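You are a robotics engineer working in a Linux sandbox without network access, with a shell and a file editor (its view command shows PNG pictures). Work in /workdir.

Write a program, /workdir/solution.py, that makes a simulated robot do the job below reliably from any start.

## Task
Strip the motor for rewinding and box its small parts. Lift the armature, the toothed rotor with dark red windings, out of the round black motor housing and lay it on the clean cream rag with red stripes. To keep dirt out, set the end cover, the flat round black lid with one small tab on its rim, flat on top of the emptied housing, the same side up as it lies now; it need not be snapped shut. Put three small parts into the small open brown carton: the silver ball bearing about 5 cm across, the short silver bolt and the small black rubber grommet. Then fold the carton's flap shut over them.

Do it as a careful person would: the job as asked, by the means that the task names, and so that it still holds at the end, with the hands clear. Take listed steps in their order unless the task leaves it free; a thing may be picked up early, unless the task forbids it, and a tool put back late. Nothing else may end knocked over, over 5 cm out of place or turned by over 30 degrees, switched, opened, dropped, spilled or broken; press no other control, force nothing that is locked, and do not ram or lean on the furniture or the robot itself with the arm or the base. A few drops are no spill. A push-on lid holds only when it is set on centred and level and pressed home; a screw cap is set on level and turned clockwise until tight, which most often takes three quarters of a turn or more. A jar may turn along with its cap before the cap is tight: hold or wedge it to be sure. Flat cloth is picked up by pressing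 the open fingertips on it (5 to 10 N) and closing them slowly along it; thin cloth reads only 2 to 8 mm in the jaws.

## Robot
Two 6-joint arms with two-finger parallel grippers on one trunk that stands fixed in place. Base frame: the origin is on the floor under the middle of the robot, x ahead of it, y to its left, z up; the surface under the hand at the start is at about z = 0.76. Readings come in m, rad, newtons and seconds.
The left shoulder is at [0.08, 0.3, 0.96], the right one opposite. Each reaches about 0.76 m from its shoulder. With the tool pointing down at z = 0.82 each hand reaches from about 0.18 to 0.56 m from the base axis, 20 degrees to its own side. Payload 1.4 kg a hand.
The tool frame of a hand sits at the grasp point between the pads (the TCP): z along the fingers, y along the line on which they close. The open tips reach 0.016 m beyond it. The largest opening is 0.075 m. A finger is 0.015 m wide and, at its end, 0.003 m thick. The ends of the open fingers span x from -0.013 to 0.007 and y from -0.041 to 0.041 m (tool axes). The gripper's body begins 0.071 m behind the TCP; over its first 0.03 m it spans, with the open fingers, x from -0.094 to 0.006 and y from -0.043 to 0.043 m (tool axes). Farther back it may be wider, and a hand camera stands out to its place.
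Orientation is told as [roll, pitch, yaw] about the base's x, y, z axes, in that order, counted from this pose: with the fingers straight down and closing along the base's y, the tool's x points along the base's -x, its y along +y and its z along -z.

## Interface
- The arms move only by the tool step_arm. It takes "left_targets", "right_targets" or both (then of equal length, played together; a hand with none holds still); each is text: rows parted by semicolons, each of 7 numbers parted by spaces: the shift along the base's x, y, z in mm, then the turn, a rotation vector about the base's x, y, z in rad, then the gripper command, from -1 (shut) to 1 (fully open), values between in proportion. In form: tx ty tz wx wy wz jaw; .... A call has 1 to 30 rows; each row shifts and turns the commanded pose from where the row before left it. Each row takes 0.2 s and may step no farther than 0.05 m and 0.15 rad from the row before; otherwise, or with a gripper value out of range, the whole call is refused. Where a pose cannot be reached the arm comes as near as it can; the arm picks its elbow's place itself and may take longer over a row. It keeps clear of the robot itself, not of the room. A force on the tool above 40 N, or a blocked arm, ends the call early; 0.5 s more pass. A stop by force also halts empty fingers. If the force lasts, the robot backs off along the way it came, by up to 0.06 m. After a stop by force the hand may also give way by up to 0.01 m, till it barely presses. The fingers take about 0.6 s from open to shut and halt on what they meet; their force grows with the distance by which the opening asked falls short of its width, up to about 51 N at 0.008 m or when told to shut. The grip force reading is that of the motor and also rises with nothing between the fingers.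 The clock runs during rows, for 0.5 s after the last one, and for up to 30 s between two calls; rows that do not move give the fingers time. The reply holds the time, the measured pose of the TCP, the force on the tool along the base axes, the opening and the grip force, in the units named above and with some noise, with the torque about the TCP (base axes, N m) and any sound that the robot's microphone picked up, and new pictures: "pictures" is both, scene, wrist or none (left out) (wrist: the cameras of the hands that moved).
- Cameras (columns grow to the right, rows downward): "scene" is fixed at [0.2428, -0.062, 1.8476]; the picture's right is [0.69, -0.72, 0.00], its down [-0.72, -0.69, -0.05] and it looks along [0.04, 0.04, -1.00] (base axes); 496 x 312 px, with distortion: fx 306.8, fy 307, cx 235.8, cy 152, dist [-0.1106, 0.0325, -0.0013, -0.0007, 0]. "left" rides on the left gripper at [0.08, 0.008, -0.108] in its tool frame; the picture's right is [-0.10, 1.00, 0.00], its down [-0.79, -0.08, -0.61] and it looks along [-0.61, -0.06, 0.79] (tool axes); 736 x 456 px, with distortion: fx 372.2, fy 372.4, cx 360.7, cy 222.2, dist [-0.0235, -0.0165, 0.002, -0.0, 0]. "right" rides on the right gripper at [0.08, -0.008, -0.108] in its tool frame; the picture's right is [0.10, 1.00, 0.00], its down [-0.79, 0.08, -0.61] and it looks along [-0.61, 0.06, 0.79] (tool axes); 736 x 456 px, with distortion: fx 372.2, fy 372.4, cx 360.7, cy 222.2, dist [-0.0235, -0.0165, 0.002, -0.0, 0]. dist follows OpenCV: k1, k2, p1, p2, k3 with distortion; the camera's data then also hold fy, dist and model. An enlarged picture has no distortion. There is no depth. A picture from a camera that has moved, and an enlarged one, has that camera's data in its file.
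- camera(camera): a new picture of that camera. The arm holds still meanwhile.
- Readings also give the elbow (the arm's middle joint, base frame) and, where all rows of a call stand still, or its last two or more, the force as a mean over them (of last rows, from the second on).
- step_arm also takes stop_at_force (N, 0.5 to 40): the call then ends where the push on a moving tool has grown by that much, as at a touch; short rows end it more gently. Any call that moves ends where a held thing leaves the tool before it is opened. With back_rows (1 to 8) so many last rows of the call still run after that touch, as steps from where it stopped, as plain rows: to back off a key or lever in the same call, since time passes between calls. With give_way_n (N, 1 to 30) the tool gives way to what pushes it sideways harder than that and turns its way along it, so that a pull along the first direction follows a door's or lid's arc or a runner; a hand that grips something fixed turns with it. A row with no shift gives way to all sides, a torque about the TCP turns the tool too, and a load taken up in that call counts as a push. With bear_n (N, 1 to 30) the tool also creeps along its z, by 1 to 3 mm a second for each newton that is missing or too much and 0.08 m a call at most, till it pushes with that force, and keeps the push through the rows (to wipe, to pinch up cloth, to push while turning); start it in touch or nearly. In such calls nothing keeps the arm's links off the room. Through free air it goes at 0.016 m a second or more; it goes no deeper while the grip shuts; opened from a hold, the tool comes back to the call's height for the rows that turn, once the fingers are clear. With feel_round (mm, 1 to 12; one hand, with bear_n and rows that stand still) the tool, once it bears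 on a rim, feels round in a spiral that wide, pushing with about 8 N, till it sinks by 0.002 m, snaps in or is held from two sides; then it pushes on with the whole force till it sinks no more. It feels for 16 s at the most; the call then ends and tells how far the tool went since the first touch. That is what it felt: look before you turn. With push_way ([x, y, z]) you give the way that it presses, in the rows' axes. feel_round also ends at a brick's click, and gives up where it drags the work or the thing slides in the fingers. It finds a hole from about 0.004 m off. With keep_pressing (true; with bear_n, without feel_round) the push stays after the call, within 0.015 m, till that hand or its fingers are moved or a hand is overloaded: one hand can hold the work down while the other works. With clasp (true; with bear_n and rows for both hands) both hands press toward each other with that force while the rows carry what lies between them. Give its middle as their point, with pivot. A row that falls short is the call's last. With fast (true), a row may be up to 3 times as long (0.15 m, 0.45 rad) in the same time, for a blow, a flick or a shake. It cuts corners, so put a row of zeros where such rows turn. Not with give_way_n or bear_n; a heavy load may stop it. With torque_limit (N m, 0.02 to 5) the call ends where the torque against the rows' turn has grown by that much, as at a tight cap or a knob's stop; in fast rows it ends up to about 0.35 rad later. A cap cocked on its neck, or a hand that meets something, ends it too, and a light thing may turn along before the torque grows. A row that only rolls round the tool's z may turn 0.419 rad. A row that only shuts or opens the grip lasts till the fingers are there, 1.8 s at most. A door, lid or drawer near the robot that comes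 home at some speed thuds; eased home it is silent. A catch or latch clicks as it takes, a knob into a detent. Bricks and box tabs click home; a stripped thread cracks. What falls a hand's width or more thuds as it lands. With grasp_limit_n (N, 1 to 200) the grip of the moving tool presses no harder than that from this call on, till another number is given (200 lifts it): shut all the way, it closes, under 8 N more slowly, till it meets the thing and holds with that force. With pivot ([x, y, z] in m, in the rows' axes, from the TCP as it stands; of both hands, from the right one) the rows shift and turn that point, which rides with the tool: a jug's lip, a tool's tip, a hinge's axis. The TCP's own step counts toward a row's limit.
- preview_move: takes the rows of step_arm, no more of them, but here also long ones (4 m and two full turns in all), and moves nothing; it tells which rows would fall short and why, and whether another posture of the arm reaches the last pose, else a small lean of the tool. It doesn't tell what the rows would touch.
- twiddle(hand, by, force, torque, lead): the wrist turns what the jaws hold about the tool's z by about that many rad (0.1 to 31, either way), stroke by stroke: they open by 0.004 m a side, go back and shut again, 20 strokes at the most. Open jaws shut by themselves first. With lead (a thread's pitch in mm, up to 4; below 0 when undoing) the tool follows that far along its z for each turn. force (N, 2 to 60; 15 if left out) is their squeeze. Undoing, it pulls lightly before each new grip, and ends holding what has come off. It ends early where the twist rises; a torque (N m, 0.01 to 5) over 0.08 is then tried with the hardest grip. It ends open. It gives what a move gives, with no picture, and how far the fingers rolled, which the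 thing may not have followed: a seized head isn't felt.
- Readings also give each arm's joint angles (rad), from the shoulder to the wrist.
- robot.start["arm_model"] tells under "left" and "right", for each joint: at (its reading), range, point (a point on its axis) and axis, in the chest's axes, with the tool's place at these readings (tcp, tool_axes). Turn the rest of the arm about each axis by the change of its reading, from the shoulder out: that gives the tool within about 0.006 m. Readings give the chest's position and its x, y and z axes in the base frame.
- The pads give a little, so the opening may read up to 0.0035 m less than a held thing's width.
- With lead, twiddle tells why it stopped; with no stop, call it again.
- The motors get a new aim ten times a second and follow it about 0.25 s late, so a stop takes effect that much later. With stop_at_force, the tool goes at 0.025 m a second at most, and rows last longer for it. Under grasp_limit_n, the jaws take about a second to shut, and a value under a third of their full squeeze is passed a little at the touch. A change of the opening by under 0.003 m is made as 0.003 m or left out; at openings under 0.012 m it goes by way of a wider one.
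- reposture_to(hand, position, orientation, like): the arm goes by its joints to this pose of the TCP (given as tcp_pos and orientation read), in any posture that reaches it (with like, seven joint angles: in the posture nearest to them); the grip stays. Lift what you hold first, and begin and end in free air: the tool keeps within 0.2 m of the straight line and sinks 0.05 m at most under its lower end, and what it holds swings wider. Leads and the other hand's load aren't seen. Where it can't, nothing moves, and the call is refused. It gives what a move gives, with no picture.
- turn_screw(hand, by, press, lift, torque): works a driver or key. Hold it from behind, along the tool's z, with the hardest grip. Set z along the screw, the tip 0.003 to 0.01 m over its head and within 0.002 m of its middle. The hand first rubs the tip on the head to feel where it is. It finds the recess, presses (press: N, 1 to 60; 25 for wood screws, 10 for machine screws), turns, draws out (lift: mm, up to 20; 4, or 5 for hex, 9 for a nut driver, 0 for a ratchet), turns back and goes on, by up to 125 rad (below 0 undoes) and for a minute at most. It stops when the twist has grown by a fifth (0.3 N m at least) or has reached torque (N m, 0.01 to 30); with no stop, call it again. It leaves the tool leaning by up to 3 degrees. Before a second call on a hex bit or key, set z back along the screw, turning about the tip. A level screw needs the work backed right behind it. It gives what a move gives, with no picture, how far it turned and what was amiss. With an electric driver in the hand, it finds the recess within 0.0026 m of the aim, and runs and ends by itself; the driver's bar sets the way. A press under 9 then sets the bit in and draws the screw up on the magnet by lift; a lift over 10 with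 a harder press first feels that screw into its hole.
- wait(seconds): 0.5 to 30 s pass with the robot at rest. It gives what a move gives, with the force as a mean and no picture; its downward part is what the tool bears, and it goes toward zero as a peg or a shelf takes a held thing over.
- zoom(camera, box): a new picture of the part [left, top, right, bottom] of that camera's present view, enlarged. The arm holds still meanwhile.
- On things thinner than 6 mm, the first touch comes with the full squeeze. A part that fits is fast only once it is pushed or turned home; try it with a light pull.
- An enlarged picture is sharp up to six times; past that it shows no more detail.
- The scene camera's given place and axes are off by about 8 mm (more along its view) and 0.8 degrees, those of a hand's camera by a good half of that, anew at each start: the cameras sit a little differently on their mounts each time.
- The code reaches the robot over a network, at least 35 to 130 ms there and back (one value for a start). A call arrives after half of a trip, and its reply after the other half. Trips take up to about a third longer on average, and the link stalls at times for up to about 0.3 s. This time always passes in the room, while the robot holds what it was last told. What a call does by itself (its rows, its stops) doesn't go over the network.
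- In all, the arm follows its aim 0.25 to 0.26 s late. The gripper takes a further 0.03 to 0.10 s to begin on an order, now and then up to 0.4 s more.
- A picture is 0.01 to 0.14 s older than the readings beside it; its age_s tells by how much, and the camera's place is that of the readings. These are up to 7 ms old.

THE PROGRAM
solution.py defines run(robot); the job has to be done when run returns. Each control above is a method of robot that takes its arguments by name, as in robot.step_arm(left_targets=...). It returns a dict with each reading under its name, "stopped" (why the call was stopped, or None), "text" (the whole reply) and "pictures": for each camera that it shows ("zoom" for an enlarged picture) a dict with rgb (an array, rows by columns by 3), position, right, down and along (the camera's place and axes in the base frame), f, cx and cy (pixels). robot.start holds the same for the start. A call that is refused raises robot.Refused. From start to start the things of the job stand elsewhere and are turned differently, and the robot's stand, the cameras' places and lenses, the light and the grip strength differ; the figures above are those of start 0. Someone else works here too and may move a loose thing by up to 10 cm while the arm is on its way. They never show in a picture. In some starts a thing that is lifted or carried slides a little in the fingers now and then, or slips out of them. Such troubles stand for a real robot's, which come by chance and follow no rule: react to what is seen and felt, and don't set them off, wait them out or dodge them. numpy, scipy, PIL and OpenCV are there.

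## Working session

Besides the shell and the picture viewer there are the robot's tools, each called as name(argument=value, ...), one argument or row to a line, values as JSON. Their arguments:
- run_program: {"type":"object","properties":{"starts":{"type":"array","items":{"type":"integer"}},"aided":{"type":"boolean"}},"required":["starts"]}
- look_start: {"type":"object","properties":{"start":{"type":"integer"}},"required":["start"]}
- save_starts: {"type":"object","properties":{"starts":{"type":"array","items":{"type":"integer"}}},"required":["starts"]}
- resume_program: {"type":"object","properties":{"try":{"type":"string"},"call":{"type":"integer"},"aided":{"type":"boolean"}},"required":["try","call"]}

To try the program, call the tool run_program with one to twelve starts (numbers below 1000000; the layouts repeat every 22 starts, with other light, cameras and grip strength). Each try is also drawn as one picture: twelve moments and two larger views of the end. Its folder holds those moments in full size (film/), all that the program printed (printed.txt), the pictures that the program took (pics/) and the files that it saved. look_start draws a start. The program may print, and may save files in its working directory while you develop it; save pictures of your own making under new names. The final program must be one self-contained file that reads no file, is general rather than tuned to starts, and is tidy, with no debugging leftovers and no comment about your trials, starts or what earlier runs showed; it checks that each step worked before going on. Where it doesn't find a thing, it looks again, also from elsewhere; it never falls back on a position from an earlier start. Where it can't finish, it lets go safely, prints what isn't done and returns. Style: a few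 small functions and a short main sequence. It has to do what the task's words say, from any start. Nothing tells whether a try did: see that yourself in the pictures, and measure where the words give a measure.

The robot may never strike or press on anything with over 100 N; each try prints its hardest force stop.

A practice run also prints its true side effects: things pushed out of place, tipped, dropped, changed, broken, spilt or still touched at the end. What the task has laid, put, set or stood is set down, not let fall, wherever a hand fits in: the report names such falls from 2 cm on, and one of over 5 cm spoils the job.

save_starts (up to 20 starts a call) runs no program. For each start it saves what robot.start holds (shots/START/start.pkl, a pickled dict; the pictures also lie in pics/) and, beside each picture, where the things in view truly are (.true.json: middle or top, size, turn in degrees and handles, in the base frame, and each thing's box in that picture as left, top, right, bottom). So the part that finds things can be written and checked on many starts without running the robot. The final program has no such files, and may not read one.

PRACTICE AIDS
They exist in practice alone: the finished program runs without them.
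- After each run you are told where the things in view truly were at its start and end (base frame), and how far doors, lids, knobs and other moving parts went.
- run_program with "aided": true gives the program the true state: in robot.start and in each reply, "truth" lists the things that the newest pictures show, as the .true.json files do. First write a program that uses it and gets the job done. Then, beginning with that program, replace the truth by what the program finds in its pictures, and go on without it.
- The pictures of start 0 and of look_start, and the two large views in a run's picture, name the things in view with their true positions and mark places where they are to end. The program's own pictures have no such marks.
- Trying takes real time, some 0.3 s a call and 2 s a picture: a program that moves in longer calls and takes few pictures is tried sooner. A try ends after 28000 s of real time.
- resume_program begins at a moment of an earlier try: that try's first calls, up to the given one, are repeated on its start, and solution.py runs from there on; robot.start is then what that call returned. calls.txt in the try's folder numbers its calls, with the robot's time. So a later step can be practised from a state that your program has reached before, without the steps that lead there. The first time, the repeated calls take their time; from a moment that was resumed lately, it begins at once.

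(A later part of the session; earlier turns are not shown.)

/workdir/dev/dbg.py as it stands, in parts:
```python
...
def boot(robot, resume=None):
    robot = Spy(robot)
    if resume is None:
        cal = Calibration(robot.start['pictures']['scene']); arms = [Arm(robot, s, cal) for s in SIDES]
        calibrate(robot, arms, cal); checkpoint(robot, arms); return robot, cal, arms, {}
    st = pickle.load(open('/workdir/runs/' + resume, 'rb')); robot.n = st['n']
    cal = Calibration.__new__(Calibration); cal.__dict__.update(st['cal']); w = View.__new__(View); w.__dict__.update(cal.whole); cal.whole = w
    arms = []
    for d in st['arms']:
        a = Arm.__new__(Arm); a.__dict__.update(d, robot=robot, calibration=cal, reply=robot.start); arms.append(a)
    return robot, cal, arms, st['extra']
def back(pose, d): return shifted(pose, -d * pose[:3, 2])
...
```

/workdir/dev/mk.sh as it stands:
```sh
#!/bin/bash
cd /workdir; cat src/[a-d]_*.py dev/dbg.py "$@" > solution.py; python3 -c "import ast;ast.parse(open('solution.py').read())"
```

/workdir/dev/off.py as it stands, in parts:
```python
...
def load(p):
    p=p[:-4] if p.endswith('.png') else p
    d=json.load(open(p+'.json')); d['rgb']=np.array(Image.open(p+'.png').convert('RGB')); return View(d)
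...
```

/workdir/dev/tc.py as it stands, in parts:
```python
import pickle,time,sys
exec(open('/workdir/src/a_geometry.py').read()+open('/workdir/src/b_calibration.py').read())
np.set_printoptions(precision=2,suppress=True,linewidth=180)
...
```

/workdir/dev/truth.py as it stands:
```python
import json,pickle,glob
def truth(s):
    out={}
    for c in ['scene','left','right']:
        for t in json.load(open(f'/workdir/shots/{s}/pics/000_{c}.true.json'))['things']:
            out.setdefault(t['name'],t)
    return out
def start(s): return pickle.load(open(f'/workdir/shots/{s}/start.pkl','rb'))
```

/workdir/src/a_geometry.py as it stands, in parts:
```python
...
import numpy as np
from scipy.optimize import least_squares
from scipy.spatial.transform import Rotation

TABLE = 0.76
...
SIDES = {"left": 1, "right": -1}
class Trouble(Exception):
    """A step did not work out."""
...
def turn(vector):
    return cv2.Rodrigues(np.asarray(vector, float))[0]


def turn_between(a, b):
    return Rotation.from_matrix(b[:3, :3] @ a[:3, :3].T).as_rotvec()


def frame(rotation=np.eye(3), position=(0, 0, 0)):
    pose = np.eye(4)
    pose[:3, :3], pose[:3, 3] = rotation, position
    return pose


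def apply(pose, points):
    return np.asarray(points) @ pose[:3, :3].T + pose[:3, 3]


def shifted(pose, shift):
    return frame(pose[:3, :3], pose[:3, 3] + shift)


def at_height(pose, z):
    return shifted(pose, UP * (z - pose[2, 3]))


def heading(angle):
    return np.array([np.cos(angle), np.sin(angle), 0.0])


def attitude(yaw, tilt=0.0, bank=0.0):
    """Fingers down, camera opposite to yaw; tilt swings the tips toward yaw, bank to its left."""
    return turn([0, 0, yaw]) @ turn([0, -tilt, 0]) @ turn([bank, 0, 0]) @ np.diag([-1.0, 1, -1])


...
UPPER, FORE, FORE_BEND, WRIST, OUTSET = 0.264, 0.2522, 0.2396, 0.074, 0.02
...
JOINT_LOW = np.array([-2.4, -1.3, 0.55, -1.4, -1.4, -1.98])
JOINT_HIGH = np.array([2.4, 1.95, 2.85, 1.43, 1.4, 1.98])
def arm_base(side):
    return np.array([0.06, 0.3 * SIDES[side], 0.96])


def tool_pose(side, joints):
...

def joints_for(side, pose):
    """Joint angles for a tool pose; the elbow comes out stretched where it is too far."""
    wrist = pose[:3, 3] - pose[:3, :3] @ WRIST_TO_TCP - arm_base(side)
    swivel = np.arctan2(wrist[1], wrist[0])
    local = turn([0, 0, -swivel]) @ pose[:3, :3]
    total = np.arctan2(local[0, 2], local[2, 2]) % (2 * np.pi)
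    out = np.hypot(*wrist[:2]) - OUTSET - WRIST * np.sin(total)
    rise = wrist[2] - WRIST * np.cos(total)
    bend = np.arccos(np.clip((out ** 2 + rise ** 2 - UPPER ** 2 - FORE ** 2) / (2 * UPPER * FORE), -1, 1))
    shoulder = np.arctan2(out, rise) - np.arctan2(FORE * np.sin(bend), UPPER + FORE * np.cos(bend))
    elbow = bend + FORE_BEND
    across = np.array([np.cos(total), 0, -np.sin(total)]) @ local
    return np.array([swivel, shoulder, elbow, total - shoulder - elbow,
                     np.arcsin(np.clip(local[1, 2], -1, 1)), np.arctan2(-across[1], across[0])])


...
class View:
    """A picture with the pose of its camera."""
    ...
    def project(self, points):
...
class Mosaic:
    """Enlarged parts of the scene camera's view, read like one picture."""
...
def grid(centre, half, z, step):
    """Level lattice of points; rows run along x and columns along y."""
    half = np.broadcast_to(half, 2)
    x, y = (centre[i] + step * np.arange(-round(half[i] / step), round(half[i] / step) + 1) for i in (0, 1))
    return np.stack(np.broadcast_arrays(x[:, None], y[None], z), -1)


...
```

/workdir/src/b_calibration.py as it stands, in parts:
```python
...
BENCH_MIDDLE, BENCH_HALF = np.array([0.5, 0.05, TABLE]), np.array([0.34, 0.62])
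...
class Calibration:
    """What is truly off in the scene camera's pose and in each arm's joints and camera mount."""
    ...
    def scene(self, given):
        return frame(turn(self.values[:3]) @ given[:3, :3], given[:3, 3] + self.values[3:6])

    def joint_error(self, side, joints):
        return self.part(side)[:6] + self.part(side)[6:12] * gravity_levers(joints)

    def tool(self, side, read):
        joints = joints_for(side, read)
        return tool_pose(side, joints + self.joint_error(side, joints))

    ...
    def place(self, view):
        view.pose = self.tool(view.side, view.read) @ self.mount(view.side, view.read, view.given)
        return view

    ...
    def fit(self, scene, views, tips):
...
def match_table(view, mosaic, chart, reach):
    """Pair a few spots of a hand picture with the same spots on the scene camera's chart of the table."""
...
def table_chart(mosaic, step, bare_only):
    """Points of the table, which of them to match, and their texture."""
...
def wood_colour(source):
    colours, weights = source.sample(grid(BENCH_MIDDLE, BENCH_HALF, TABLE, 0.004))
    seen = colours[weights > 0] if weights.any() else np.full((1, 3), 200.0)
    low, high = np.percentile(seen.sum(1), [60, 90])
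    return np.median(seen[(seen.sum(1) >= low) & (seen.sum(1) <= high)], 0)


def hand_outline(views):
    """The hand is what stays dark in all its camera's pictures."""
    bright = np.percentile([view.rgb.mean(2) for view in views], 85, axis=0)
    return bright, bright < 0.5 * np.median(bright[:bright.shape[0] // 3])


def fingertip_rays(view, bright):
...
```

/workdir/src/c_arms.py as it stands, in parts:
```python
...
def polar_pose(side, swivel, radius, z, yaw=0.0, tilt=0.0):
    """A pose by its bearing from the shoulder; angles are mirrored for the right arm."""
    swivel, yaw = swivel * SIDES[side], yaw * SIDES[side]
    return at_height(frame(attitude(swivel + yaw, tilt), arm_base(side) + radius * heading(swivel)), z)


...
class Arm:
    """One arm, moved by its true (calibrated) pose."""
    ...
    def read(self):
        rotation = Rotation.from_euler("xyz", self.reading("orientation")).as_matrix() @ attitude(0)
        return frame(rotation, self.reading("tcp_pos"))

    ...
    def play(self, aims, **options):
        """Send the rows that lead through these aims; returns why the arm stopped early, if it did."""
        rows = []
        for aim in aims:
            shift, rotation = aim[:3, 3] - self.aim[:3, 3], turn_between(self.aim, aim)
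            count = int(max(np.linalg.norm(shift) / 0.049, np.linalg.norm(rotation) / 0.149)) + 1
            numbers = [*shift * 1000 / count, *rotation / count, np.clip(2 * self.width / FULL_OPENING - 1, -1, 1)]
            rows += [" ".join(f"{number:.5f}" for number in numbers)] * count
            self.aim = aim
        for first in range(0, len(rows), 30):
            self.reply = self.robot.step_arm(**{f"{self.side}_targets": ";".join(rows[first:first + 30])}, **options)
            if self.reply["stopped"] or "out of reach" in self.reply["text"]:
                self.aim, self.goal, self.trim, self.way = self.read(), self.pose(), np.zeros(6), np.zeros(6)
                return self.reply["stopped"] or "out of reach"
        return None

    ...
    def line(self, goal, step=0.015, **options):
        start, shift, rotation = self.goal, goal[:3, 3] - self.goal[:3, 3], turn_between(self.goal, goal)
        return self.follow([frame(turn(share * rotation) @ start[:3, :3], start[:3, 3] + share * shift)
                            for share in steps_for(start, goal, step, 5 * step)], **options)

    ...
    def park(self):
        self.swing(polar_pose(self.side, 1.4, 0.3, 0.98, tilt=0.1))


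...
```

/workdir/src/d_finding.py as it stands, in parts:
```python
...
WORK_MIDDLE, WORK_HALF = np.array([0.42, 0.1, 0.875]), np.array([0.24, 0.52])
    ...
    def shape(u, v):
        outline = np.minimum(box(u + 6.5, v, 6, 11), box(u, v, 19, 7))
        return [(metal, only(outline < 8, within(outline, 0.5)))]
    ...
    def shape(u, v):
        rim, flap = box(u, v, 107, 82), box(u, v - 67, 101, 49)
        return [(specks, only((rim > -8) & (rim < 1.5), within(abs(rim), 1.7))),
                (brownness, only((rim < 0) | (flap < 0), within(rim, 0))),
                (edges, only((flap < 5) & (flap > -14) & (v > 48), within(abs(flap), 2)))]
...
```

View /workdir/tmp/a.png

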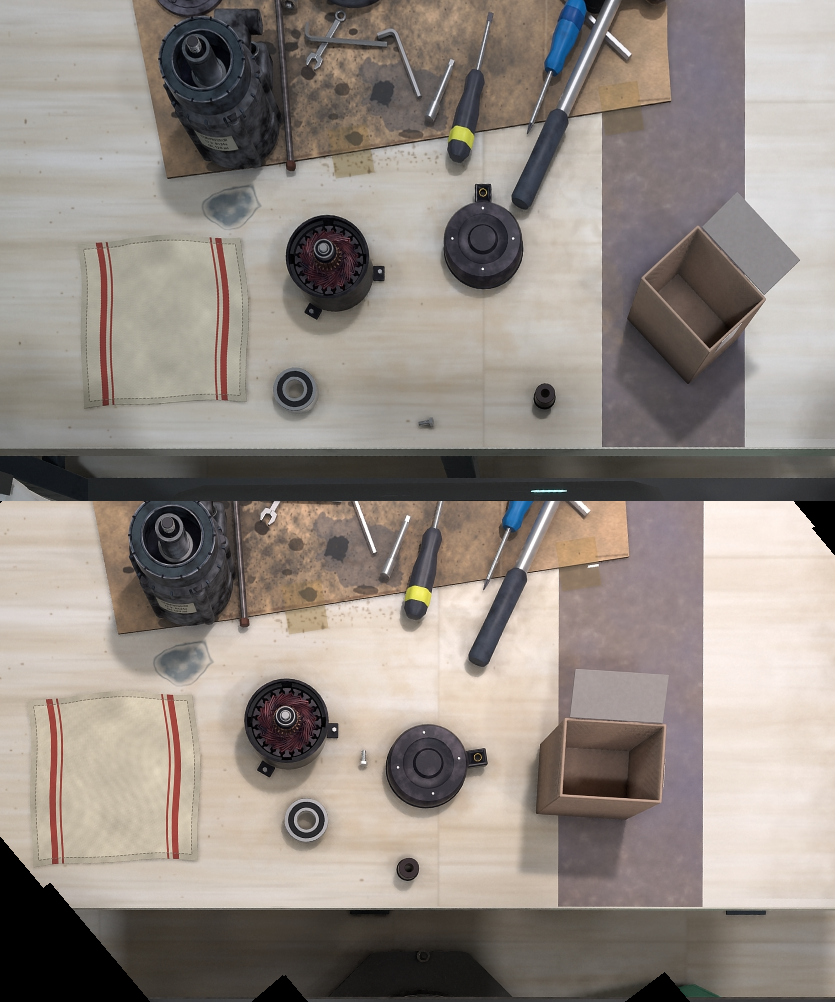

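```bash
cd /workdir; ls runs; cut -c1-210 runs/021_start0/printed.txt | head -50; echo; grep -n "FLAP" runs/020_start0/printed.txt | cut -c1-120; ls runs/021_start0; tail -5 runs/021_start0/calls.txt | cut -c1-300
```

```text
002_start1
004_start0
005_start0
006_start0
007_start11
008_start3
008_start6
008_start8
009_start0
010_start0
011_start0
011_start1
012_start1
012_start2
013_start1
014_start1
015_start1
015_start2
016_start1
016_start5
017_start0
018_start0
019_start0
020_start0
021_start0
Found(score=0.7473743686639733, place=array([ 0.32, -0.18,  0.88]), yaw=np.float64(0.1832595714594046))
[array([ 1.34,  0.09,  2.8 , -0.42, -0.96, -0.76]), array([ 1.26, -0.36,  2.83, -0.07, -0.9 , -0.87]), array([ 1.13, -0.32,  3.07, -0.46, -0.81, -1.01])]
 right t 349.3 pos [ 211.89 -122.7   869.48] err [0. 0. 0.] [0. 0. 0.] F [1.0, 0.4, 2.8] open 0.0007 0.1 None []
   FLAP  11.7 [0.336, -0.175, 0.817] 12.0 0
arc 20 right t 351.0 pos [ 218.91 -121.53  869.45] err [0. 0. 0.] [0. 0. 0.] F [-0.2, -1.8, 3.1] open 0.0007 0.1 None []
   FLAP  11.7 [0.336, -0.175, 0.817] 12.0 0
arc 50 right t 352.6 pos [ 262.48 -123.34  913.4 ] err [-0.33 -0.35 -0.5 ] [ 0.27  0.03 -0.06] F [-1.2, 3.9, -0.5] open 0.0007 0.0 None []
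   FLAP  63.6 [0.345, -0.174, 0.817] 5.0 0
arc 10 right t 354.5 pos [ 259.83 -112.41  886.32] err [-0.5  -2.86 -3.88] [-0.87  0.36  0.07] F [1.5, -2.0, 0.8] open 0.0007 0.1 None []
   FLAP  63.6 [0.345, -0.174, 0.817] 5.0 0
   FLAP back 63.6 [0.345, -0.174, 0.817] 5.0 0
arc 90 right t 360.0 pos [ 267.63 -148.5   924.41] err [ 0.13 -0.22  1.16] [ 0.2  -0.1   0.17] F [0.1, 4.3, -0.8] open 0.0007 0.1 None []
   FLAP  105.3 [0.345, -0.174, 0.817] 5.0 0
arc 130 right t 362.7 pos [ 272.32 -174.21  915.79] err [ 0.14 -0.66  1.89] [ 0.03 -0.01 -0.17] F [-0.9, 5.7, 0.3] open 0.0007 0.1 None []
   FLAP  145.1 [0.345, -0.174, 0.817] 5.0 0
arc 90 right t 364.5 pos [ 267.04 -149.86  919.43] err [-0.46 -1.59 -3.83] [-0.54  0.23  0.29] F [0.8, -1.2, -2.1] open 0.0007 0.1 None []
   FLAP  147.7 [0.345, -0.174, 0.817] 5.0 0
   FLAP back 147.7 [0.345, -0.174, 0.817] 5.0 0
arc 160 right t 369.7 pos [ 273.1  -187.86  895.94] err [-1.25 -2.63 -1.  ] [-0.57  0.28  0.04] F [-1.3, 0.1, 2.4] open 0.0007 0.0 None []
   FLAP  174.2 [0.345, -0.174, 0.817] 5.0 0
arc 175 right t 370.7 pos [ 276.05 -187.57  890.57] err [ 1.29 -0.11  3.83] [ 0.23 -0.6  -0.21] F [-2.5, 0.0, 4.2] open 0.0007 0.1 None ['heard: thud']
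   FLAP  180.0 [0.345, -0.174, 0.817] 5.0 0
arc 185 right t 371.8 pos [ 277.91 -185.48  889.36] err [3.15 1.98 9.59] [ 0.91 -1.79 -1.03] F [-0.6, -1.7, 4.6] open 0.0003 0.0 None []
   FLAP  180.0 [0.347, -0.173, 0.817] 5.0 0
arc 195 right t 372.6 pos [ 278.11 -185.36  889.2 ] err [0. 0. 0.] [0. 0. 0.] F [-1.3, -1.5, 6.1] open 0.0003 0.0 None []
   FLAP  180.0 [0.347, -0.173, 0.817] 5.0 0
arc 120 right t 374.5 pos [ 278.7  -185.3   888.25] err [0. 0. 0.] [0. 0. 0.] F [-3.4, -0.5, 2.0] open 0.0002 0.0 None []
   FLAP  180.0 [0.348, -0.173, 0.817] 5.0 0
   FLAP wait 180.0 [0.348, -0.173, 0.817] 5.0 0
   FLAP wait 180.0 [0.348, -0.173, 0.817] 5.0 0
   FLAP wait 180.0 [0.348, -0.173, 0.817] 5.0 0
   FLAP  180.0 [0.348, -0.173, 0.817] 5.0 0
                                                                                                                                                                                                                  

4:   FLAP  11.7 [0.336, -0.17, 0.817] 10.0 0
6:   FLAP  11.7 [0.336, -0.17, 0.817] 10.0 0
8:   FLAP  11.7 [0.336, -0.17, 0.817] 10.0 0
10:   FLAP  11.7 [0.336, -0.17, 0.817] 10.0 0
11:   FLAP back 11.7 [0.336, -0.17, 0.817] 10.0 0
13:   FLAP  11.7 [0.336, -0.17, 0.817] 10.0 0
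15:   FLAP  11.7 [0.336, -0.17, 0.817] 10.0 0
17:   FLAP  11.7 [0.336, -0.17, 0.817] 10.0 0
18:   FLAP back 11.7 [0.336, -0.17, 0.817] 10.0 0
20:   FLAP  11.7 [0.336, -0.17, 0.817] 10.0 0
22:   FLAP  11.7 [0.336, -0.17, 0.817] 10.0 0
24:   FLAP  11.7 [0.336, -0.17, 0.817] 10.0 0
26:   FLAP  11.7 [0.336, -0.17, 0.817] 10.0 0
28:   FLAP  11.7 [0.336, -0.17, 0.817] 10.0 0
29:   FLAP wait 11.7 [0.336, -0.17, 0.817] 10.0 0
30:   FLAP wait 11.7 [0.336, -0.17, 0.817] 10.0 0
31:   FLAP wait 11.7 [0.336, -0.17, 0.817] 10.0 0
32:   FLAP  11.7 [0.336, -0.17, 0.817] 10.0 0
calls.txt
film
film.png
pics
printed.txt
solution.py
319 391.8 s step_arm
320 398.4 s step_arm
321 399.4 s step_arm
322 399.5 s camera
323 399.6 s zoom
```

```bash
cd /workdir; df -h . | tail -1; cat > tmp/n.py <<'E'
exec(open('/workdir/dev/off.py').read())
import collections
C=collections.defaultdict(list)
for s in range(40):
    T=truth(s); a=T.get('motor armature')
    if not a: continue
    for n,t in T.items():
        if 'size' in t: C[n].append((np.array(t['centre'])-[*a['centre'][:2],0],t['size'],t['foot_top_z'][1]))
for n,v in C.items():
    p=np.array([x[0] for x in v])*1000
    print('%-28s'%n,len(v),p.min(0)[:2].round(),p.max(0)[:2].round(),v[0][1],v[0][2])
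E
python3 tmp/n.py; ls runs/019_start0/pics | tail -42 | grep png | tr '\n' ' '; cat dev/mont.py
```

```text
/dev/vda        252G  2.1G   80G   3% /
motor armature               40 [0. 0.] [0. 0.] [0.08, 0.08, 0.066] 0.83
motor end cover              40 [ -57. -238.] [  41. -159.] [0.097, 0.12, 0.029] 0.789
motor housing                40 [ 0. -6.] [ 0. -6.] [0.108, 0.113, 0.046] 0.806
old bearing                  40 [-188.  -66.] [-105.   69.] [0.052, 0.052, 0.015] 0.775
small open carton            40 [-156. -452.] [ -19. -283.] [0.11, 0.085, 0.115] 0.875
rubber grommet               40 [-196. -254.] [ -9. -65.] [0.026, 0.026, 0.022] 0.782
short bolt                   22 [-149. -135.] [ 1. 34.] [0.018, 0.011, 0.009] 0.77
air-con compressor           40 [192. 115.] [192. 115.] [0.108, 0.139, 0.14] 0.903
small pry bar                40 [245.  61.] [245.  61.] [0.246, 0.016, 0.009] 0.772
grey screwdriver             35 [ 218. -169.] [ 218. -169.] [0.178, 0.03, 0.026] 0.789
extension bar                38 [ 218. -129.] [ 218. -129.] [0.077, 0.013, 0.011] 0.775
small spanner                38 [280.   8.] [280.   8.] [0.079, 0.019, 0.004] 0.767
small hex key                30 [285. -15.] [285. -15.] [0.099, 0.024, 0.005] 0.774
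medium hex key               14 [249. -79.] [249. -79.] [0.09, 0.025, 0.006] 0.769
ball-pein hammer             5 [ 222. -290.] [ 222. -290.] [0.315, 0.114, 0.037] 0.801
blue screwdriver             2 [ 240. -263.] [ 240. -263.] [0.158, 0.03, 0.026] 0.798
large hex key                2 [ 314. -320.] [ 314. -320.] [0.131, 0.04, 0.008] 0.771
black impact wrench socket   2 [ 327. -315.] [ 327. -315.] [0.029, 0.028, 0.038] 0.801
chrome wrench socket         2 [333.  51.] [333.  51.] [0.032, 0.02, 0.019] 0.782
253_zoom.png 256_right.png 260_scene.png 261_scene.png 263_right.png 265_scene.png 266_scene.png 267_right.png 271_right.png 275_right.png 276_zoom.png 279_scene.png 282_right.png 283_zoom.png 287_right.png 293_scene.png 294_scene.png 296_right.png 298_scene.png 299_scene.png 300_right.png import sys,numpy as np
from PIL import Image, ImageDraw
def mont(fs,cols=2,w=736,out='/workdir/tmp/a.png'):
    h=int(w*456/736); ims=[]
    for f in fs:
        im=(Image.open(f).convert('RGB') if isinstance(f,str) else Image.fromarray(f)).resize((w,h),Image.LANCZOS)
        if isinstance(f,str): ImageDraw.Draw(im).text((4,4),f.split('/')[-1],fill=(255,255,0))
        ims.append(np.array(im))
    while len(ims)%cols: ims.append(ims[0]*0)
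    Image.fromarray(np.vstack([np.hstack(ims[i:i+cols]) for i in range(0,len(ims),cols)])).save(out)
if __name__=='__main__':
    mont(sys.argv[3:],int(sys.argv[1]),int(sys.argv[2]))
```

```bash
cd /workdir/runs/019_start0/pics; python3 /workdir/dev/mont.py 3 490 252_right.png 256_right.png 263_right.png 271_right.png 275_right.png 282_right.png 287_right.png 296_right.png 300_right.png 2>&1 || ls | grep png | tail -40 | tr '\n' ' '
```

```text
(no output)
```

View /workdir/tmp/a.png

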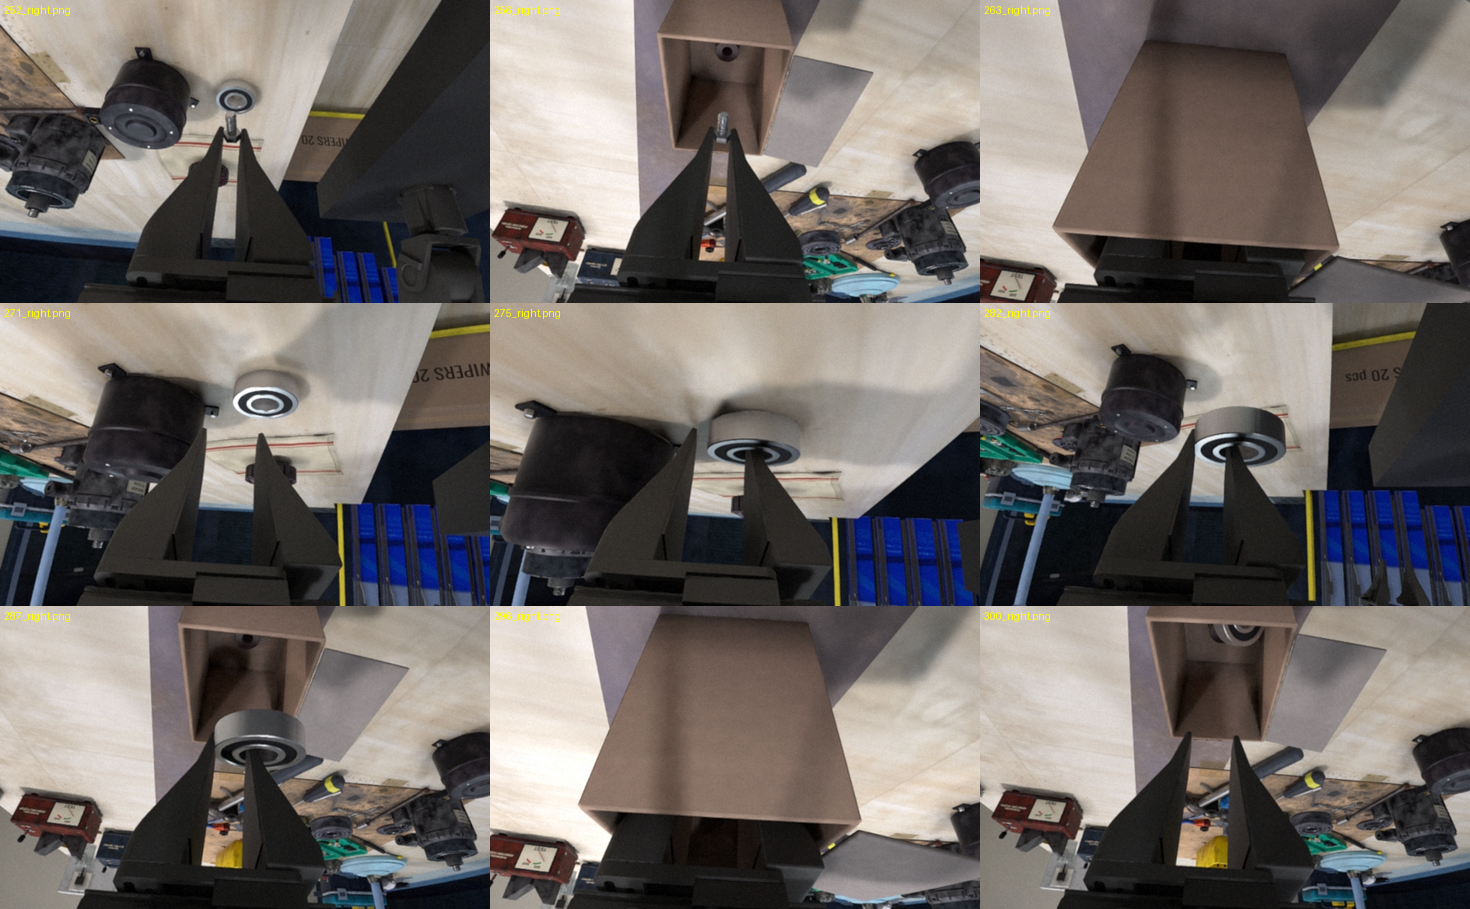

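```bash
cd /workdir; cat > solution.py <<'E'
E
cat > dev/e11.py <<'E'
def run(robot):
    cal = Calibration(robot.start['pictures']['scene']); L, R = [Arm(robot, s, cal) for s in SIDES]
    R.line(at_height(R.goal, 0.96)); L.line(at_height(L.goal, 0.96)); L.park()
    def preview(arm, pose):
        a, b = joints_for(arm.side, arm.aim), joints_for(arm.side, pose); last = arm.aim; rows = []
        for s in np.linspace(0, 1, 6)[1:]:
            p = tool_pose(arm.side, a + s * (b - a))
            rows.append(' '.join('%.4f' % x for x in [*(p[:3, 3] - last[:3, 3]) * 1000, *turn_between(last, p), 1])); last = p
        r = robot.preview_move(**{arm.side + '_targets': ';'.join(rows)}); return r
    r = preview(R, polar_pose('right', 0, 0.4, 0.9)); print(r)
    for sw in (1.1, 1.2, 1.3, 1.4, 1.5):
        for rad, z, t in ((0.6, 0.79, 0.6), (0.45, 0.945, 0.3), (0.3, 0.9, 0.0)):
            p = polar_pose('right', -sw, rad, z, 0, t); print(sw, rad, preview(R, p)['text'][:110].replace('\n', ' '))
    for el in (2.6, 2.7, 2.8, 2.9, 3.0):
        for sw in (0.0, 0.8, 1.1, 1.3):
            j = np.array([sw, -0.1, el, -0.2, -0.9, -0.8]); p = tool_pose('right', j); print(el, sw, p[:3, 3], preview(R, p)['text'][:110].replace('\n', ' '))
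    print(' ' * 1200)
E
dev/mk.sh dev/e11.py
```

```text
(no output)
```

run_program(
  starts=[0],
  aided=true,
)

```text
start 0: the program ran to its end; ended at 10 s after 39 calls; force stops 0; side effects: none; picture: runs/022_start0/film.png
truly, at the start (base frame, m): motor armature middle [0.43, 0.23, 0.797], turned -90.0 degrees; clean cream rag middle [0.373, 0.438, 0.761], its own corners [[0.266, 0.535, 0.761], [0.275, 0.338, 0.761], [0.473, 0.345, 0.762], [0.465, 0.542, 0.761]], 100% lying open; motor end cover middle [0.471, 0.05, 0.774], turned -90.0 degrees; motor housing middle [0.43, 0.224, 0.783], turned -90.0 degrees; old bearing middle [0.323, 0.235, 0.767], turned 167.0 degrees; small open carton middle [0.336, -0.17, 0.817], turned 10.0 degrees; rubber grommet middle [0.238, 0.114, 0.771], turned -132.0 degrees; short bolt middle [0.324, 0.165, 0.764], turned -77.0 degrees; carton flap middle [0.325, -0.104, 0.881], turned to 11.7 degrees (shut 180.0, open 0.0); air-con compressor middle [0.622, 0.345, 0.833], turned -90.0 degrees; small pry bar middle [0.675, 0.291, 0.767], turned 4.0 degrees; grey screwdriver middle [0.648, 0.061, 0.776], turned -13.0 degrees; extension bar middle [0.648, 0.101, 0.768], turned -22.0 degrees; small spanner middle [0.71, 0.238, 0.765], turned -30.0 degrees; small hex key middle [0.715, 0.215, 0.766], turned -92.0 degrees; medium hex key middle [0.679, 0.151, 0.766], turned -160.0 degrees
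truly, at the end (base frame, m): motor armature middle [0.43, 0.23, 0.797], turned -90.0 degrees; clean cream rag middle [0.373, 0.438, 0.761], its own corners [[0.266, 0.535, 0.761], [0.275, 0.338, 0.761], [0.473, 0.345, 0.762], [0.465, 0.542, 0.761]], 100% lying open; motor end cover middle [0.471, 0.05, 0.774], turned -90.0 degrees; motor housing middle [0.43, 0.224, 0.783], turned -90.0 degrees; old bearing middle [0.323, 0.235, 0.767], turned 167.0 degrees; small open carton middle [0.336, -0.17, 0.817], turned 10.0 degrees; rubber grommet middle [0.238, 0.114, 0.771], turned -132.0 degrees; short bolt middle [0.324, 0.165, 0.764], turned -77.0 degrees; carton flap middle [0.325, -0.104, 0.881], turned to 11.7 degrees (shut 180.0, open 0.0); ball-pein hammer middle [0.652, -0.06, 0.777], turned -25.0 degrees; six-hundred-millimetre wiper pack middle [0.049, 1.002, 1.07], turned 0.0 degrees; six-hundred-millimetre wiper pack middle [0.131, 1.006, 1.07], turned 0.0 degrees; vice jaw middle [0.38, -0.718, 0.83], slid to -0.0 (shut 0.0, open 0.08); blue screwdriver middle [0.67, -0.033, 0.774], turned 157.0 degrees; six-hundred-millimetre wiper pack middle [0.213, 1.002, 1.07], turned 0.0 degrees
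truly, parts that move: carton flap turns from 180 (shut) to 0 (open) degrees: 11.7 at the start, 11.7 to 11.7 on the way, 11.7 at the end; vice jaw slides from 0 (shut) to 80 (open) mm: -0 at the start, -0 to -0 on the way, -0 at the end
h
1.5 0.3 every row is in reach
2.6 0.0 [ 0.34 -0.45  0.94] every row is in reach
2.6 0.8 [ 0.36 -0.2   0.94] every row is in reach
2.6 1.1 [ 0.32 -0.12  0.94] every row is in reach
2.6 1.3 [ 0.28 -0.07  0.94] every row is in reach
2.7 0.0 [ 0.31 -0.45  0.91] every row is in reach
2.7 0.8 [ 0.34 -0.22  0.91] every row is in reach
2.7 1.1 [ 0.31 -0.14  0.91] every row is in reach
2.7 1.3 [ 0.27 -0.1   0.91] every row is in reach
2.8 0.0 [ 0.28 -0.45  0.89] every row is in reach
2.8 0.8 [ 0.32 -0.25  0.89] every row is in reach
2.8 1.1 [ 0.29 -0.17  0.89] every row is in reach
2.8 1.3 [ 0.26 -0.13  0.89] every row is in reach
2.9 0.0 [ 0.24 -0.45  0.87] every row is in reach
2.9 0.8 [ 0.3  -0.27  0.87] every row is in reach
2.9 1.1 [ 0.28 -0.2   0.87] every row is in reach
2.9 1.3 [ 0.25 -0.16  0.87] right hand would fall short: row 5 (row 5: the arm would meet the robot's body; short by 0.013 m and 0.105 rad
3.0 0.0 [ 0.21 -0.45  0.85] right hand would fall short: row 5 (row 5: the arm would meet the robot's body; short by 0.004 m and 0.017 rad
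3.0 0.8 [ 0.27 -0.3   0.85] every row is in reach
3.0 1.1 [ 0.26 -0.24  0.85] every row is in reach
3.0 1.3 [ 0.24 -0.2   0.85] right hand would fall short: row 5 (row 5: the arm would meet the robot's body; short by 0.021 m and 0.192 rad
```

```bash
cd /workdir; head -17 runs/022_start0/printed.txt | cut -c1-400
```

```text
{'stopped': None, 'text': 'every row is in reach', 'every row is in reach': '', 'truth': [{'name': 'motor armature', 'centre': [0.43, 0.23, 0.797], 'size': [0.08, 0.08, 0.066], 'yaw': -90.0, 'tilt': 0, 'foot_top_z': [0.764, 0.83]}, {'name': 'clean cream rag', 'centre': [0.373, 0.438, 0.761], 'corners': [[0.473, 0.345, 0.762], [0.465, 0.542, 0.761], [0.266, 0.535, 0.761], [0.275, 0.338, 0.761]], 't
1.1 0.6 every row is in reach
1.1 0.45 every row is in reach
1.1 0.3 every row is in reach
1.2 0.6 every row is in reach
1.2 0.45 every row is in reach
1.2 0.3 every row is in reach
1.3 0.6 right hand would fall short: row 5 (row 5: the arm would meet the robot's body; short by 0.018 m and 0.035 rad
1.3 0.45 every row is in reach
1.3 0.3 every row is in reach
1.4 0.6 right hand would fall short: row 5 (row 5: the arm would meet the robot's body; short by 0.089 m and 0.157 rad
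1.4 0.45 every row is in reach
1.4 0.3 every row is in reach
1.5 0.6 right hand would fall short: row 5 (row 5: the arm would meet the robot's body; short by 0.144 m and 0.262 rad
1.5 0.45 every row is in reach
1.5 0.3 every row is in reach
2.6 0.0 [ 0.34 -0.45  0.94] every row is in reach
```

```bash
cd /workdir; python3 - <<'E'
import re
p='src/a_geometry.py'; s=open(p).read()
s=s.replace('''from scipy.optimize import least_squares
''','''from scipy.optimize import least_squares
from scipy.spatial import cKDTree
''')
s=s.replace('''def heading(angle):''','''def back(pose, distance):
    return shifted(pose, -distance * pose[:3, 2])


def between(a, b, share):
    return frame(turn(share * turn_between(a, b)) @ a[:3, :3], a[:3, 3] + share * (b[:3, 3] - a[:3, 3]))


def apart(a, b):
    """Distance between two poses; a turn counts as the arc of a finger's length."""
    return max(np.linalg.norm(a[:3, 3] - b[:3, 3]), np.linalg.norm(turn_between(a, b)) / 12)


def heading(angle):''')
s=s.replace('''def joints_for(side, pose):
    """Joint angles for a tool pose; the elbow comes out stretched where it is too far."""
''','''def joints_for(side, pose, margin=-np.inf):
    """Joint angles for a tool pose, or for a pose near it that keeps this margin to the joints' limits."""
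    low, high = JOINT_LOW + margin, JOINT_HIGH - margin
''')
s=s.replace('''    shoulder = np.arctan2(out, rise)''','''    bend = np.clip(bend + FORE_BEND, low[2], high[2]) - FORE_BEND
    shoulder = np.arctan2(out, rise)''')
s=s.replace('''    return np.array([swivel, shoulder, elbow, total - shoulder - elbow,
                     np.arcsin(np.clip(local[1, 2], -1, 1)), np.arctan2(-across[1], across[0])])
''','''    return np.clip([swivel, shoulder, elbow, total - shoulder - elbow,
                    np.arcsin(np.clip(local[1, 2], -1, 1)), np.arctan2(-across[1], across[0])], low, high)


def in_reach(side, pose, margin=0.05):
    return tool_pose(side, joints_for(side, pose, margin))


def lattice(*spans, step=4):
    """Points that fill a box; spans and step are in millimetres."""
    axes = [np.linspace(low, high, round((high - low) / step) + 1) for low, high in spans]
    return np.stack(np.meshgrid(*axes), -1).reshape(-1, 3) / 1000


def column(radius, low, high, x=0, step=4):
    points = lattice((-radius, radius), (-radius, radius), (low, high), step=step)
    return points[np.hypot(*points[:, :2].T) < (radius + step / 4) / 1000] + [x / 1000, 0, 0]


def finger_points(opening, side):
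    """A finger is a fin that grows broader and thicker from its tip to the hand's body."""
    points = []
    for depth in np.arange(0, 75, 5):
        breadth, thickness = np.interp(depth, [0, 49, 58, 67], [11, 59, 72, 101]), np.interp(depth, [0, 30, 74], [3, 7, 25])
        y = side * (500 * opening + thickness)
        points.append(lattice((7 - breadth, 7), (y, y), (16 - depth, 16 - depth), step=6))
        points.append(lattice((7, 7), (side * 500 * opening,) * 2, (16 - depth, 16 - depth)))
    return np.concatenate(points)


def hand_points(opening):
    """Points of the fingers, body, wrist and camera, in the tool frame."""
    camera = apply(frame(turn([0, -0.66, 0]), [0.08, 0, -0.108]), lattice((-24, 24), (-32, 32), (-26, 0), step=13))
    return np.concatenate([finger_points(opening, -1), finger_points(opening, 1), camera,
                           lattice((-94, 6), (-43, 43), (-101, -71), step=15), column(35, -200, -110, -44, 18)])
''')
open(p,'w').write(s)
E
cat > src/c_arms.py <<'E'

# ---------------------------------------------------------------- arms

FULL_OPENING, CRUISE = 0.075, 0.945
FRICTION = np.array([0.003, 0.011, 0.005, 0.004, 0.003, 0.0035])
DEAD_BAND = 0.0012


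def polar_pose(side, swivel, radius, z, yaw=0.0, tilt=0.0):
    """A pose by its bearing from the shoulder; angles are mirrored for the right arm."""
    swivel, yaw = swivel * SIDES[side], yaw * SIDES[side]
    return at_height(frame(attitude(swivel + yaw, tilt), arm_base(side) + radius * heading(swivel)), z)


def aloft(side, pose):
    """A pose above this one, from which the arm can swing over everything."""
    return in_reach(side, at_height(pose, max(pose[2, 3], CRUISE)))


def steps_for(a, b, step, angle):
    """Shares of the way from a to b, eased at both ends."""
    count = max(np.linalg.norm(b[:3, 3] - a[:3, 3]) / step, np.linalg.norm(turn_between(a, b)) / angle, 1e-3)
    shares = np.linspace(0, 1, int(np.ceil(1.25 * count)) + 1)[1:]
    return shares - 0.25 * np.sin(2 * np.pi * shares) / (2 * np.pi)


def swing_path(side, start, goal, shares):
    """A move by the joints, but no lower than the straight way."""
    a, b = joints_for(side, start), joints_for(side, goal)
    poses = [tool_pose(side, a + share * (b - a)) for share in shares]
    return [at_height(pose, max(pose[2, 3], start[2, 3] + share * (goal[2, 3] - start[2, 3])))
            for pose, share in zip(poses, shares)]


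class Arm:
    """One arm, moved by its true (calibrated) pose."""

    def __init__(self, robot, side, calibration):
        self.robot, self.side, self.calibration = robot, side, calibration
        self.reply, self.width, self.load = robot.start, FULL_OPENING, None
        self.take_stock()

    def take_stock(self):
        self.aim, self.goal = self.read(), self.pose()
        self.trim, self.way = np.zeros(6), np.zeros(6)

    def reading(self, name):
        return self.reply[f"{self.side}_{name}"]

    def read(self):
        rotation = Rotation.from_euler("xyz", self.reading("orientation")).as_matrix() @ attitude(0)
        return frame(rotation, self.reading("tcp_pos"))

    def pose(self):
        return self.calibration.tool(self.side, self.read())

    def aim_for(self, joints):
        """What to command for true joint angles: ahead by the friction, the way each joint is going."""
        read = joints - self.calibration.joint_error(self.side, joints)
        read = joints - self.calibration.joint_error(self.side, read)
        return tool_pose(self.side, read + self.trim + self.way * FRICTION)

    def rows(self, aims, longest=0.049, widest=0.149):
        rows, jaw = [], np.clip(2 * self.width / FULL_OPENING - 1, -1, 1)
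        for a, b in zip([self.aim, *aims], aims):
            shift, rotation = b[:3, 3] - a[:3, 3], turn_between(a, b)
            count = int(max(np.linalg.norm(shift) / longest, np.linalg.norm(rotation) / widest)) + 1
            rows += [" ".join(f"{number:.5f}" for number in [*shift * 1000 / count, *rotation / count, jaw])] * count
        return rows

    def play(self, aims, **options):
        rows, self.aim = self.rows(aims), aims[-1]
        for first in range(0, len(rows), 30):
            self.reply = self.robot.step_arm(**{f"{self.side}_targets": ";".join(rows[first:first + 30])}, **options)
            if self.reply["stopped"] or "out of reach" in self.reply["text"]:
                self.take_stock()
                raise Trouble(f"the {self.side} arm stopped: {self.reply['stopped'] or 'out of reach'}")

    def can_follow(self, poses):
        """Ask the robot whether the arm gets there, and on along these poses, clear of the robot's body."""
        path = swing_path(self.side, self.goal, poses[0], [0.25, 0.5, 0.75]) + poses
        rows = self.rows([self.aim_for(joints_for(self.side, pose, 0)) for pose in path], 1, 2)
        return "fall short" not in self.robot.preview_move(**{f"{self.side}_targets": ";".join(rows)})["text"]

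    def follow(self, poses):
        joints, aims = joints_for(self.side, self.pose()), []
        for pose in poses:
            wanted = joints_for(self.side, pose, 0)
            moves = np.abs(wanted - joints) > DEAD_BAND
            self.way, joints = np.where(moves, np.sign(wanted - joints), self.way), np.where(moves, wanted, joints)
            aims.append(self.aim_for(wanted))
        self.goal = in_reach(self.side, poses[-1], 0)
        self.play(aims)

    def line(self, goal, step=0.015):
        self.follow([between(self.goal, goal, share) for share in steps_for(self.goal, goal, step, 5 * step)])

    def swing(self, goal):
        self.follow(swing_path(self.side, self.goal, goal, steps_for(self.goal, goal, 0.035, 0.12)))

    def learn(self):
        """Take the present miss, in free air, into the trim; a small overshoot needs none."""
        error = joints_for(self.side, self.goal) - joints_for(self.side, self.pose())
        short = 0.75 * error * (np.abs(error) > DEAD_BAND)
        beyond = error - np.clip(error, -0.005, 0.005)
        self.trim = np.clip(self.trim + np.where(error * self.way >= 0, short, beyond), -0.1, 0.1)

    def miss(self):
        return apart(self.pose(), self.goal)

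    def settle(self, tolerance=0.002):
        for _ in range(4):
            if self.miss() > tolerance:
                self.learn()
                self.follow([self.goal])

    def ease(self, goal, gap=0.012):
        """Come to rest just short of the goal, learn the miss there, and creep the rest."""
        distance = np.linalg.norm(goal[:3, 3] - self.goal[:3, 3])
        if distance > gap + 0.004:
            self.line(between(goal, self.goal, gap / distance), 0.012)
            self.settle()
        self.learn()
        self.line(goal, 0.004)

    def jaws(self, width, **options):
        self.width = width
        self.play([self.aim] * 3, **options)
        return self.reading("opening")

    def let_go(self, width):
        self.jaws(width)
        self.load, self.trim = None, np.zeros(6)

    def look(self):
        """A picture of the hand's camera, less what the fingers and their load hide."""
        self.play([self.aim], pictures="wrist")
        view = View(self.reply["pictures"][self.side])
        view.side, view.read = self.side, self.read()
        self.calibration.place(view)
        hiding = [finger_points(self.reading("opening"), side) for side in (-1, 1)]
        for points in hiding + ([self.load.points] if self.load else []):
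            outline = cv2.convexHull(view.project(apply(self.pose(), points)).astype(np.int32))
            cv2.fillConvexPoly(view.free, outline, 0)
        view.free = cv2.erode(view.free, np.ones((9, 9)))
        view.wood = wood_colour(view)
        return view

    def withdraw(self):
        """Back out along the fingers, then rise."""
        if self.goal[2, 3] < CRUISE - 0.01:
            self.line(back(self.goal, 0.07))
            self.line(aloft(self.side, self.goal))

    def park(self):
        """Wait out of the scene camera's way; with a load, over the table."""
        swivel, radius, z = (0.7, 0.42, CRUISE) if self.load else (1.4, 0.3, 0.98)
        pose = polar_pose(self.side, swivel, radius, z, tilt=0.15)
        if apart(self.goal, pose) > 0.01:
            self.withdraw()
            self.swing(pose)


def survey(robot, calibration, middle=BENCH_MIDDLE, half=BENCH_HALF, magnify=4):
    """Enlarged scene pictures that cover a stretch of the table."""
    whole = calibration.whole
    whole.pose = calibration.scene(whole.given)
    size = np.array(whole.free.shape[::-1])
    pixels = np.concatenate([whole.project(grid(middle, half, z, 0.01)).reshape(-1, 2) for z in (TABLE, middle[2])])
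    pixels = pixels[((pixels > 0) & (pixels < size)).all(1)]
    if not len(pixels):
        return Mosaic([whole], calibration.wood)
    tile, low, high = size // magnify, pixels.min(0), pixels.max(0)
    counts = np.ceil((high - low - tile) / (0.85 * tile)).clip(0).astype(int) + 1
    lefts, tops = (np.linspace(low[i], high[i] - tile[i], counts[i]) if counts[i] > 1
                   else [(low[i] + high[i] - tile[i]) / 2] for i in (0, 1))
    views = []
    for corner in (np.clip([left, top], 0, size - tile).astype(int) for left in lefts for top in tops):
        if ((pixels > corner + 0.05 * tile) & (pixels < corner + 0.95 * tile)).all(1).any():
            view = View(robot.zoom(camera="scene", box=[*map(int, corner), *map(int, corner + tile)])["pictures"]["zoom"])
            view.pose = whole.pose
            views.append(view)
    return Mosaic(views or [whole], calibration.wood)


SIGHTINGS = [(0.3, 0.30, 0.0, 0.0), (0.0, 0.40, -1.2, 0.1), (-0.7, 0.38, -1.2, 0.1), (-0.8, 0.32, 0.2, 0.3),
             (-0.6, 0.50, 0.0, 0.4), (-0.3, 0.27, 0.0, 0.0), (-0.4, 0.36, 1.3, 0.2), (-0.2, 0.42, 0.9, 0.1),
             (-0.05, 0.30, -0.5, 0.35)]


def look_around(arm):
    """Pictures of the table from all round the arm's reach."""
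    views, arm.width = [], FULL_OPENING
    for swivel, radius, yaw, tilt in SIGHTINGS:
        arm.swing(polar_pose(arm.side, swivel, radius, 0.95, yaw, tilt))
        views.append(arm.look())
    arm.park()
    return views


def calibrate(robot, arms, calibration):
    """Let each hand camera see the table from several poses and match that to the scene camera's view."""
    for arm in arms:
        arm.park()
    mosaic, views, tips = survey(robot, calibration), [], {}
    calibration.wood = mosaic.wood = wood_colour(mosaic)
    for arm in arms:
        own = look_around(arm)
        bright, outline = hand_outline(own)
        tips[arm.side] = own[0], fingertip_rays(own[0], bright)
        for view in own:
            view.free = 1 - cv2.dilate(outline.astype(np.uint8), np.ones((5, 5)))
        views += own
    for step, reach, bare_only in ((0.002, 0.07, False), (0.001, 0.006, True)):
        chart = table_chart(mosaic, step, bare_only)
        matched = [view for view in views if match_table(view, mosaic, chart, reach)]
        if min(sum(view.side == side for view in matched) for side in SIDES) < 4:
            raise Trouble("the hand cameras' pictures could not be matched to the table")
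        calibration.fit(calibration.whole.given, matched, tips)
        for view in mosaic.views:
            view.pose = mosaic.pose = calibration.scene(calibration.whole.given)
        for view in views:
            calibration.place(view)
    for arm in arms:
        arm.goal = calibration.tool(arm.side, arm.aim)
    return mosaic, views
E
cat > dev/e12.py <<'E'
def run(robot):
    cal = Calibration(robot.start['pictures']['scene']); arms = [Arm(robot, s, cal) for s in SIDES]
    mosaic, views = calibrate(robot, arms, cal)
    m2 = survey(robot, cal, WORK_MIDDLE, WORK_HALF)
    pickle.dump(dict(mosaic=[v.__dict__ for v in mosaic.views], wood=cal.wood, views=[v.__dict__ for v in views], n2=len(m2.views)), open('cal.pkl', 'wb'))
    print(' ' * 1200)
E
dev/mk.sh dev/e12.py
```

```text
(no output)
```

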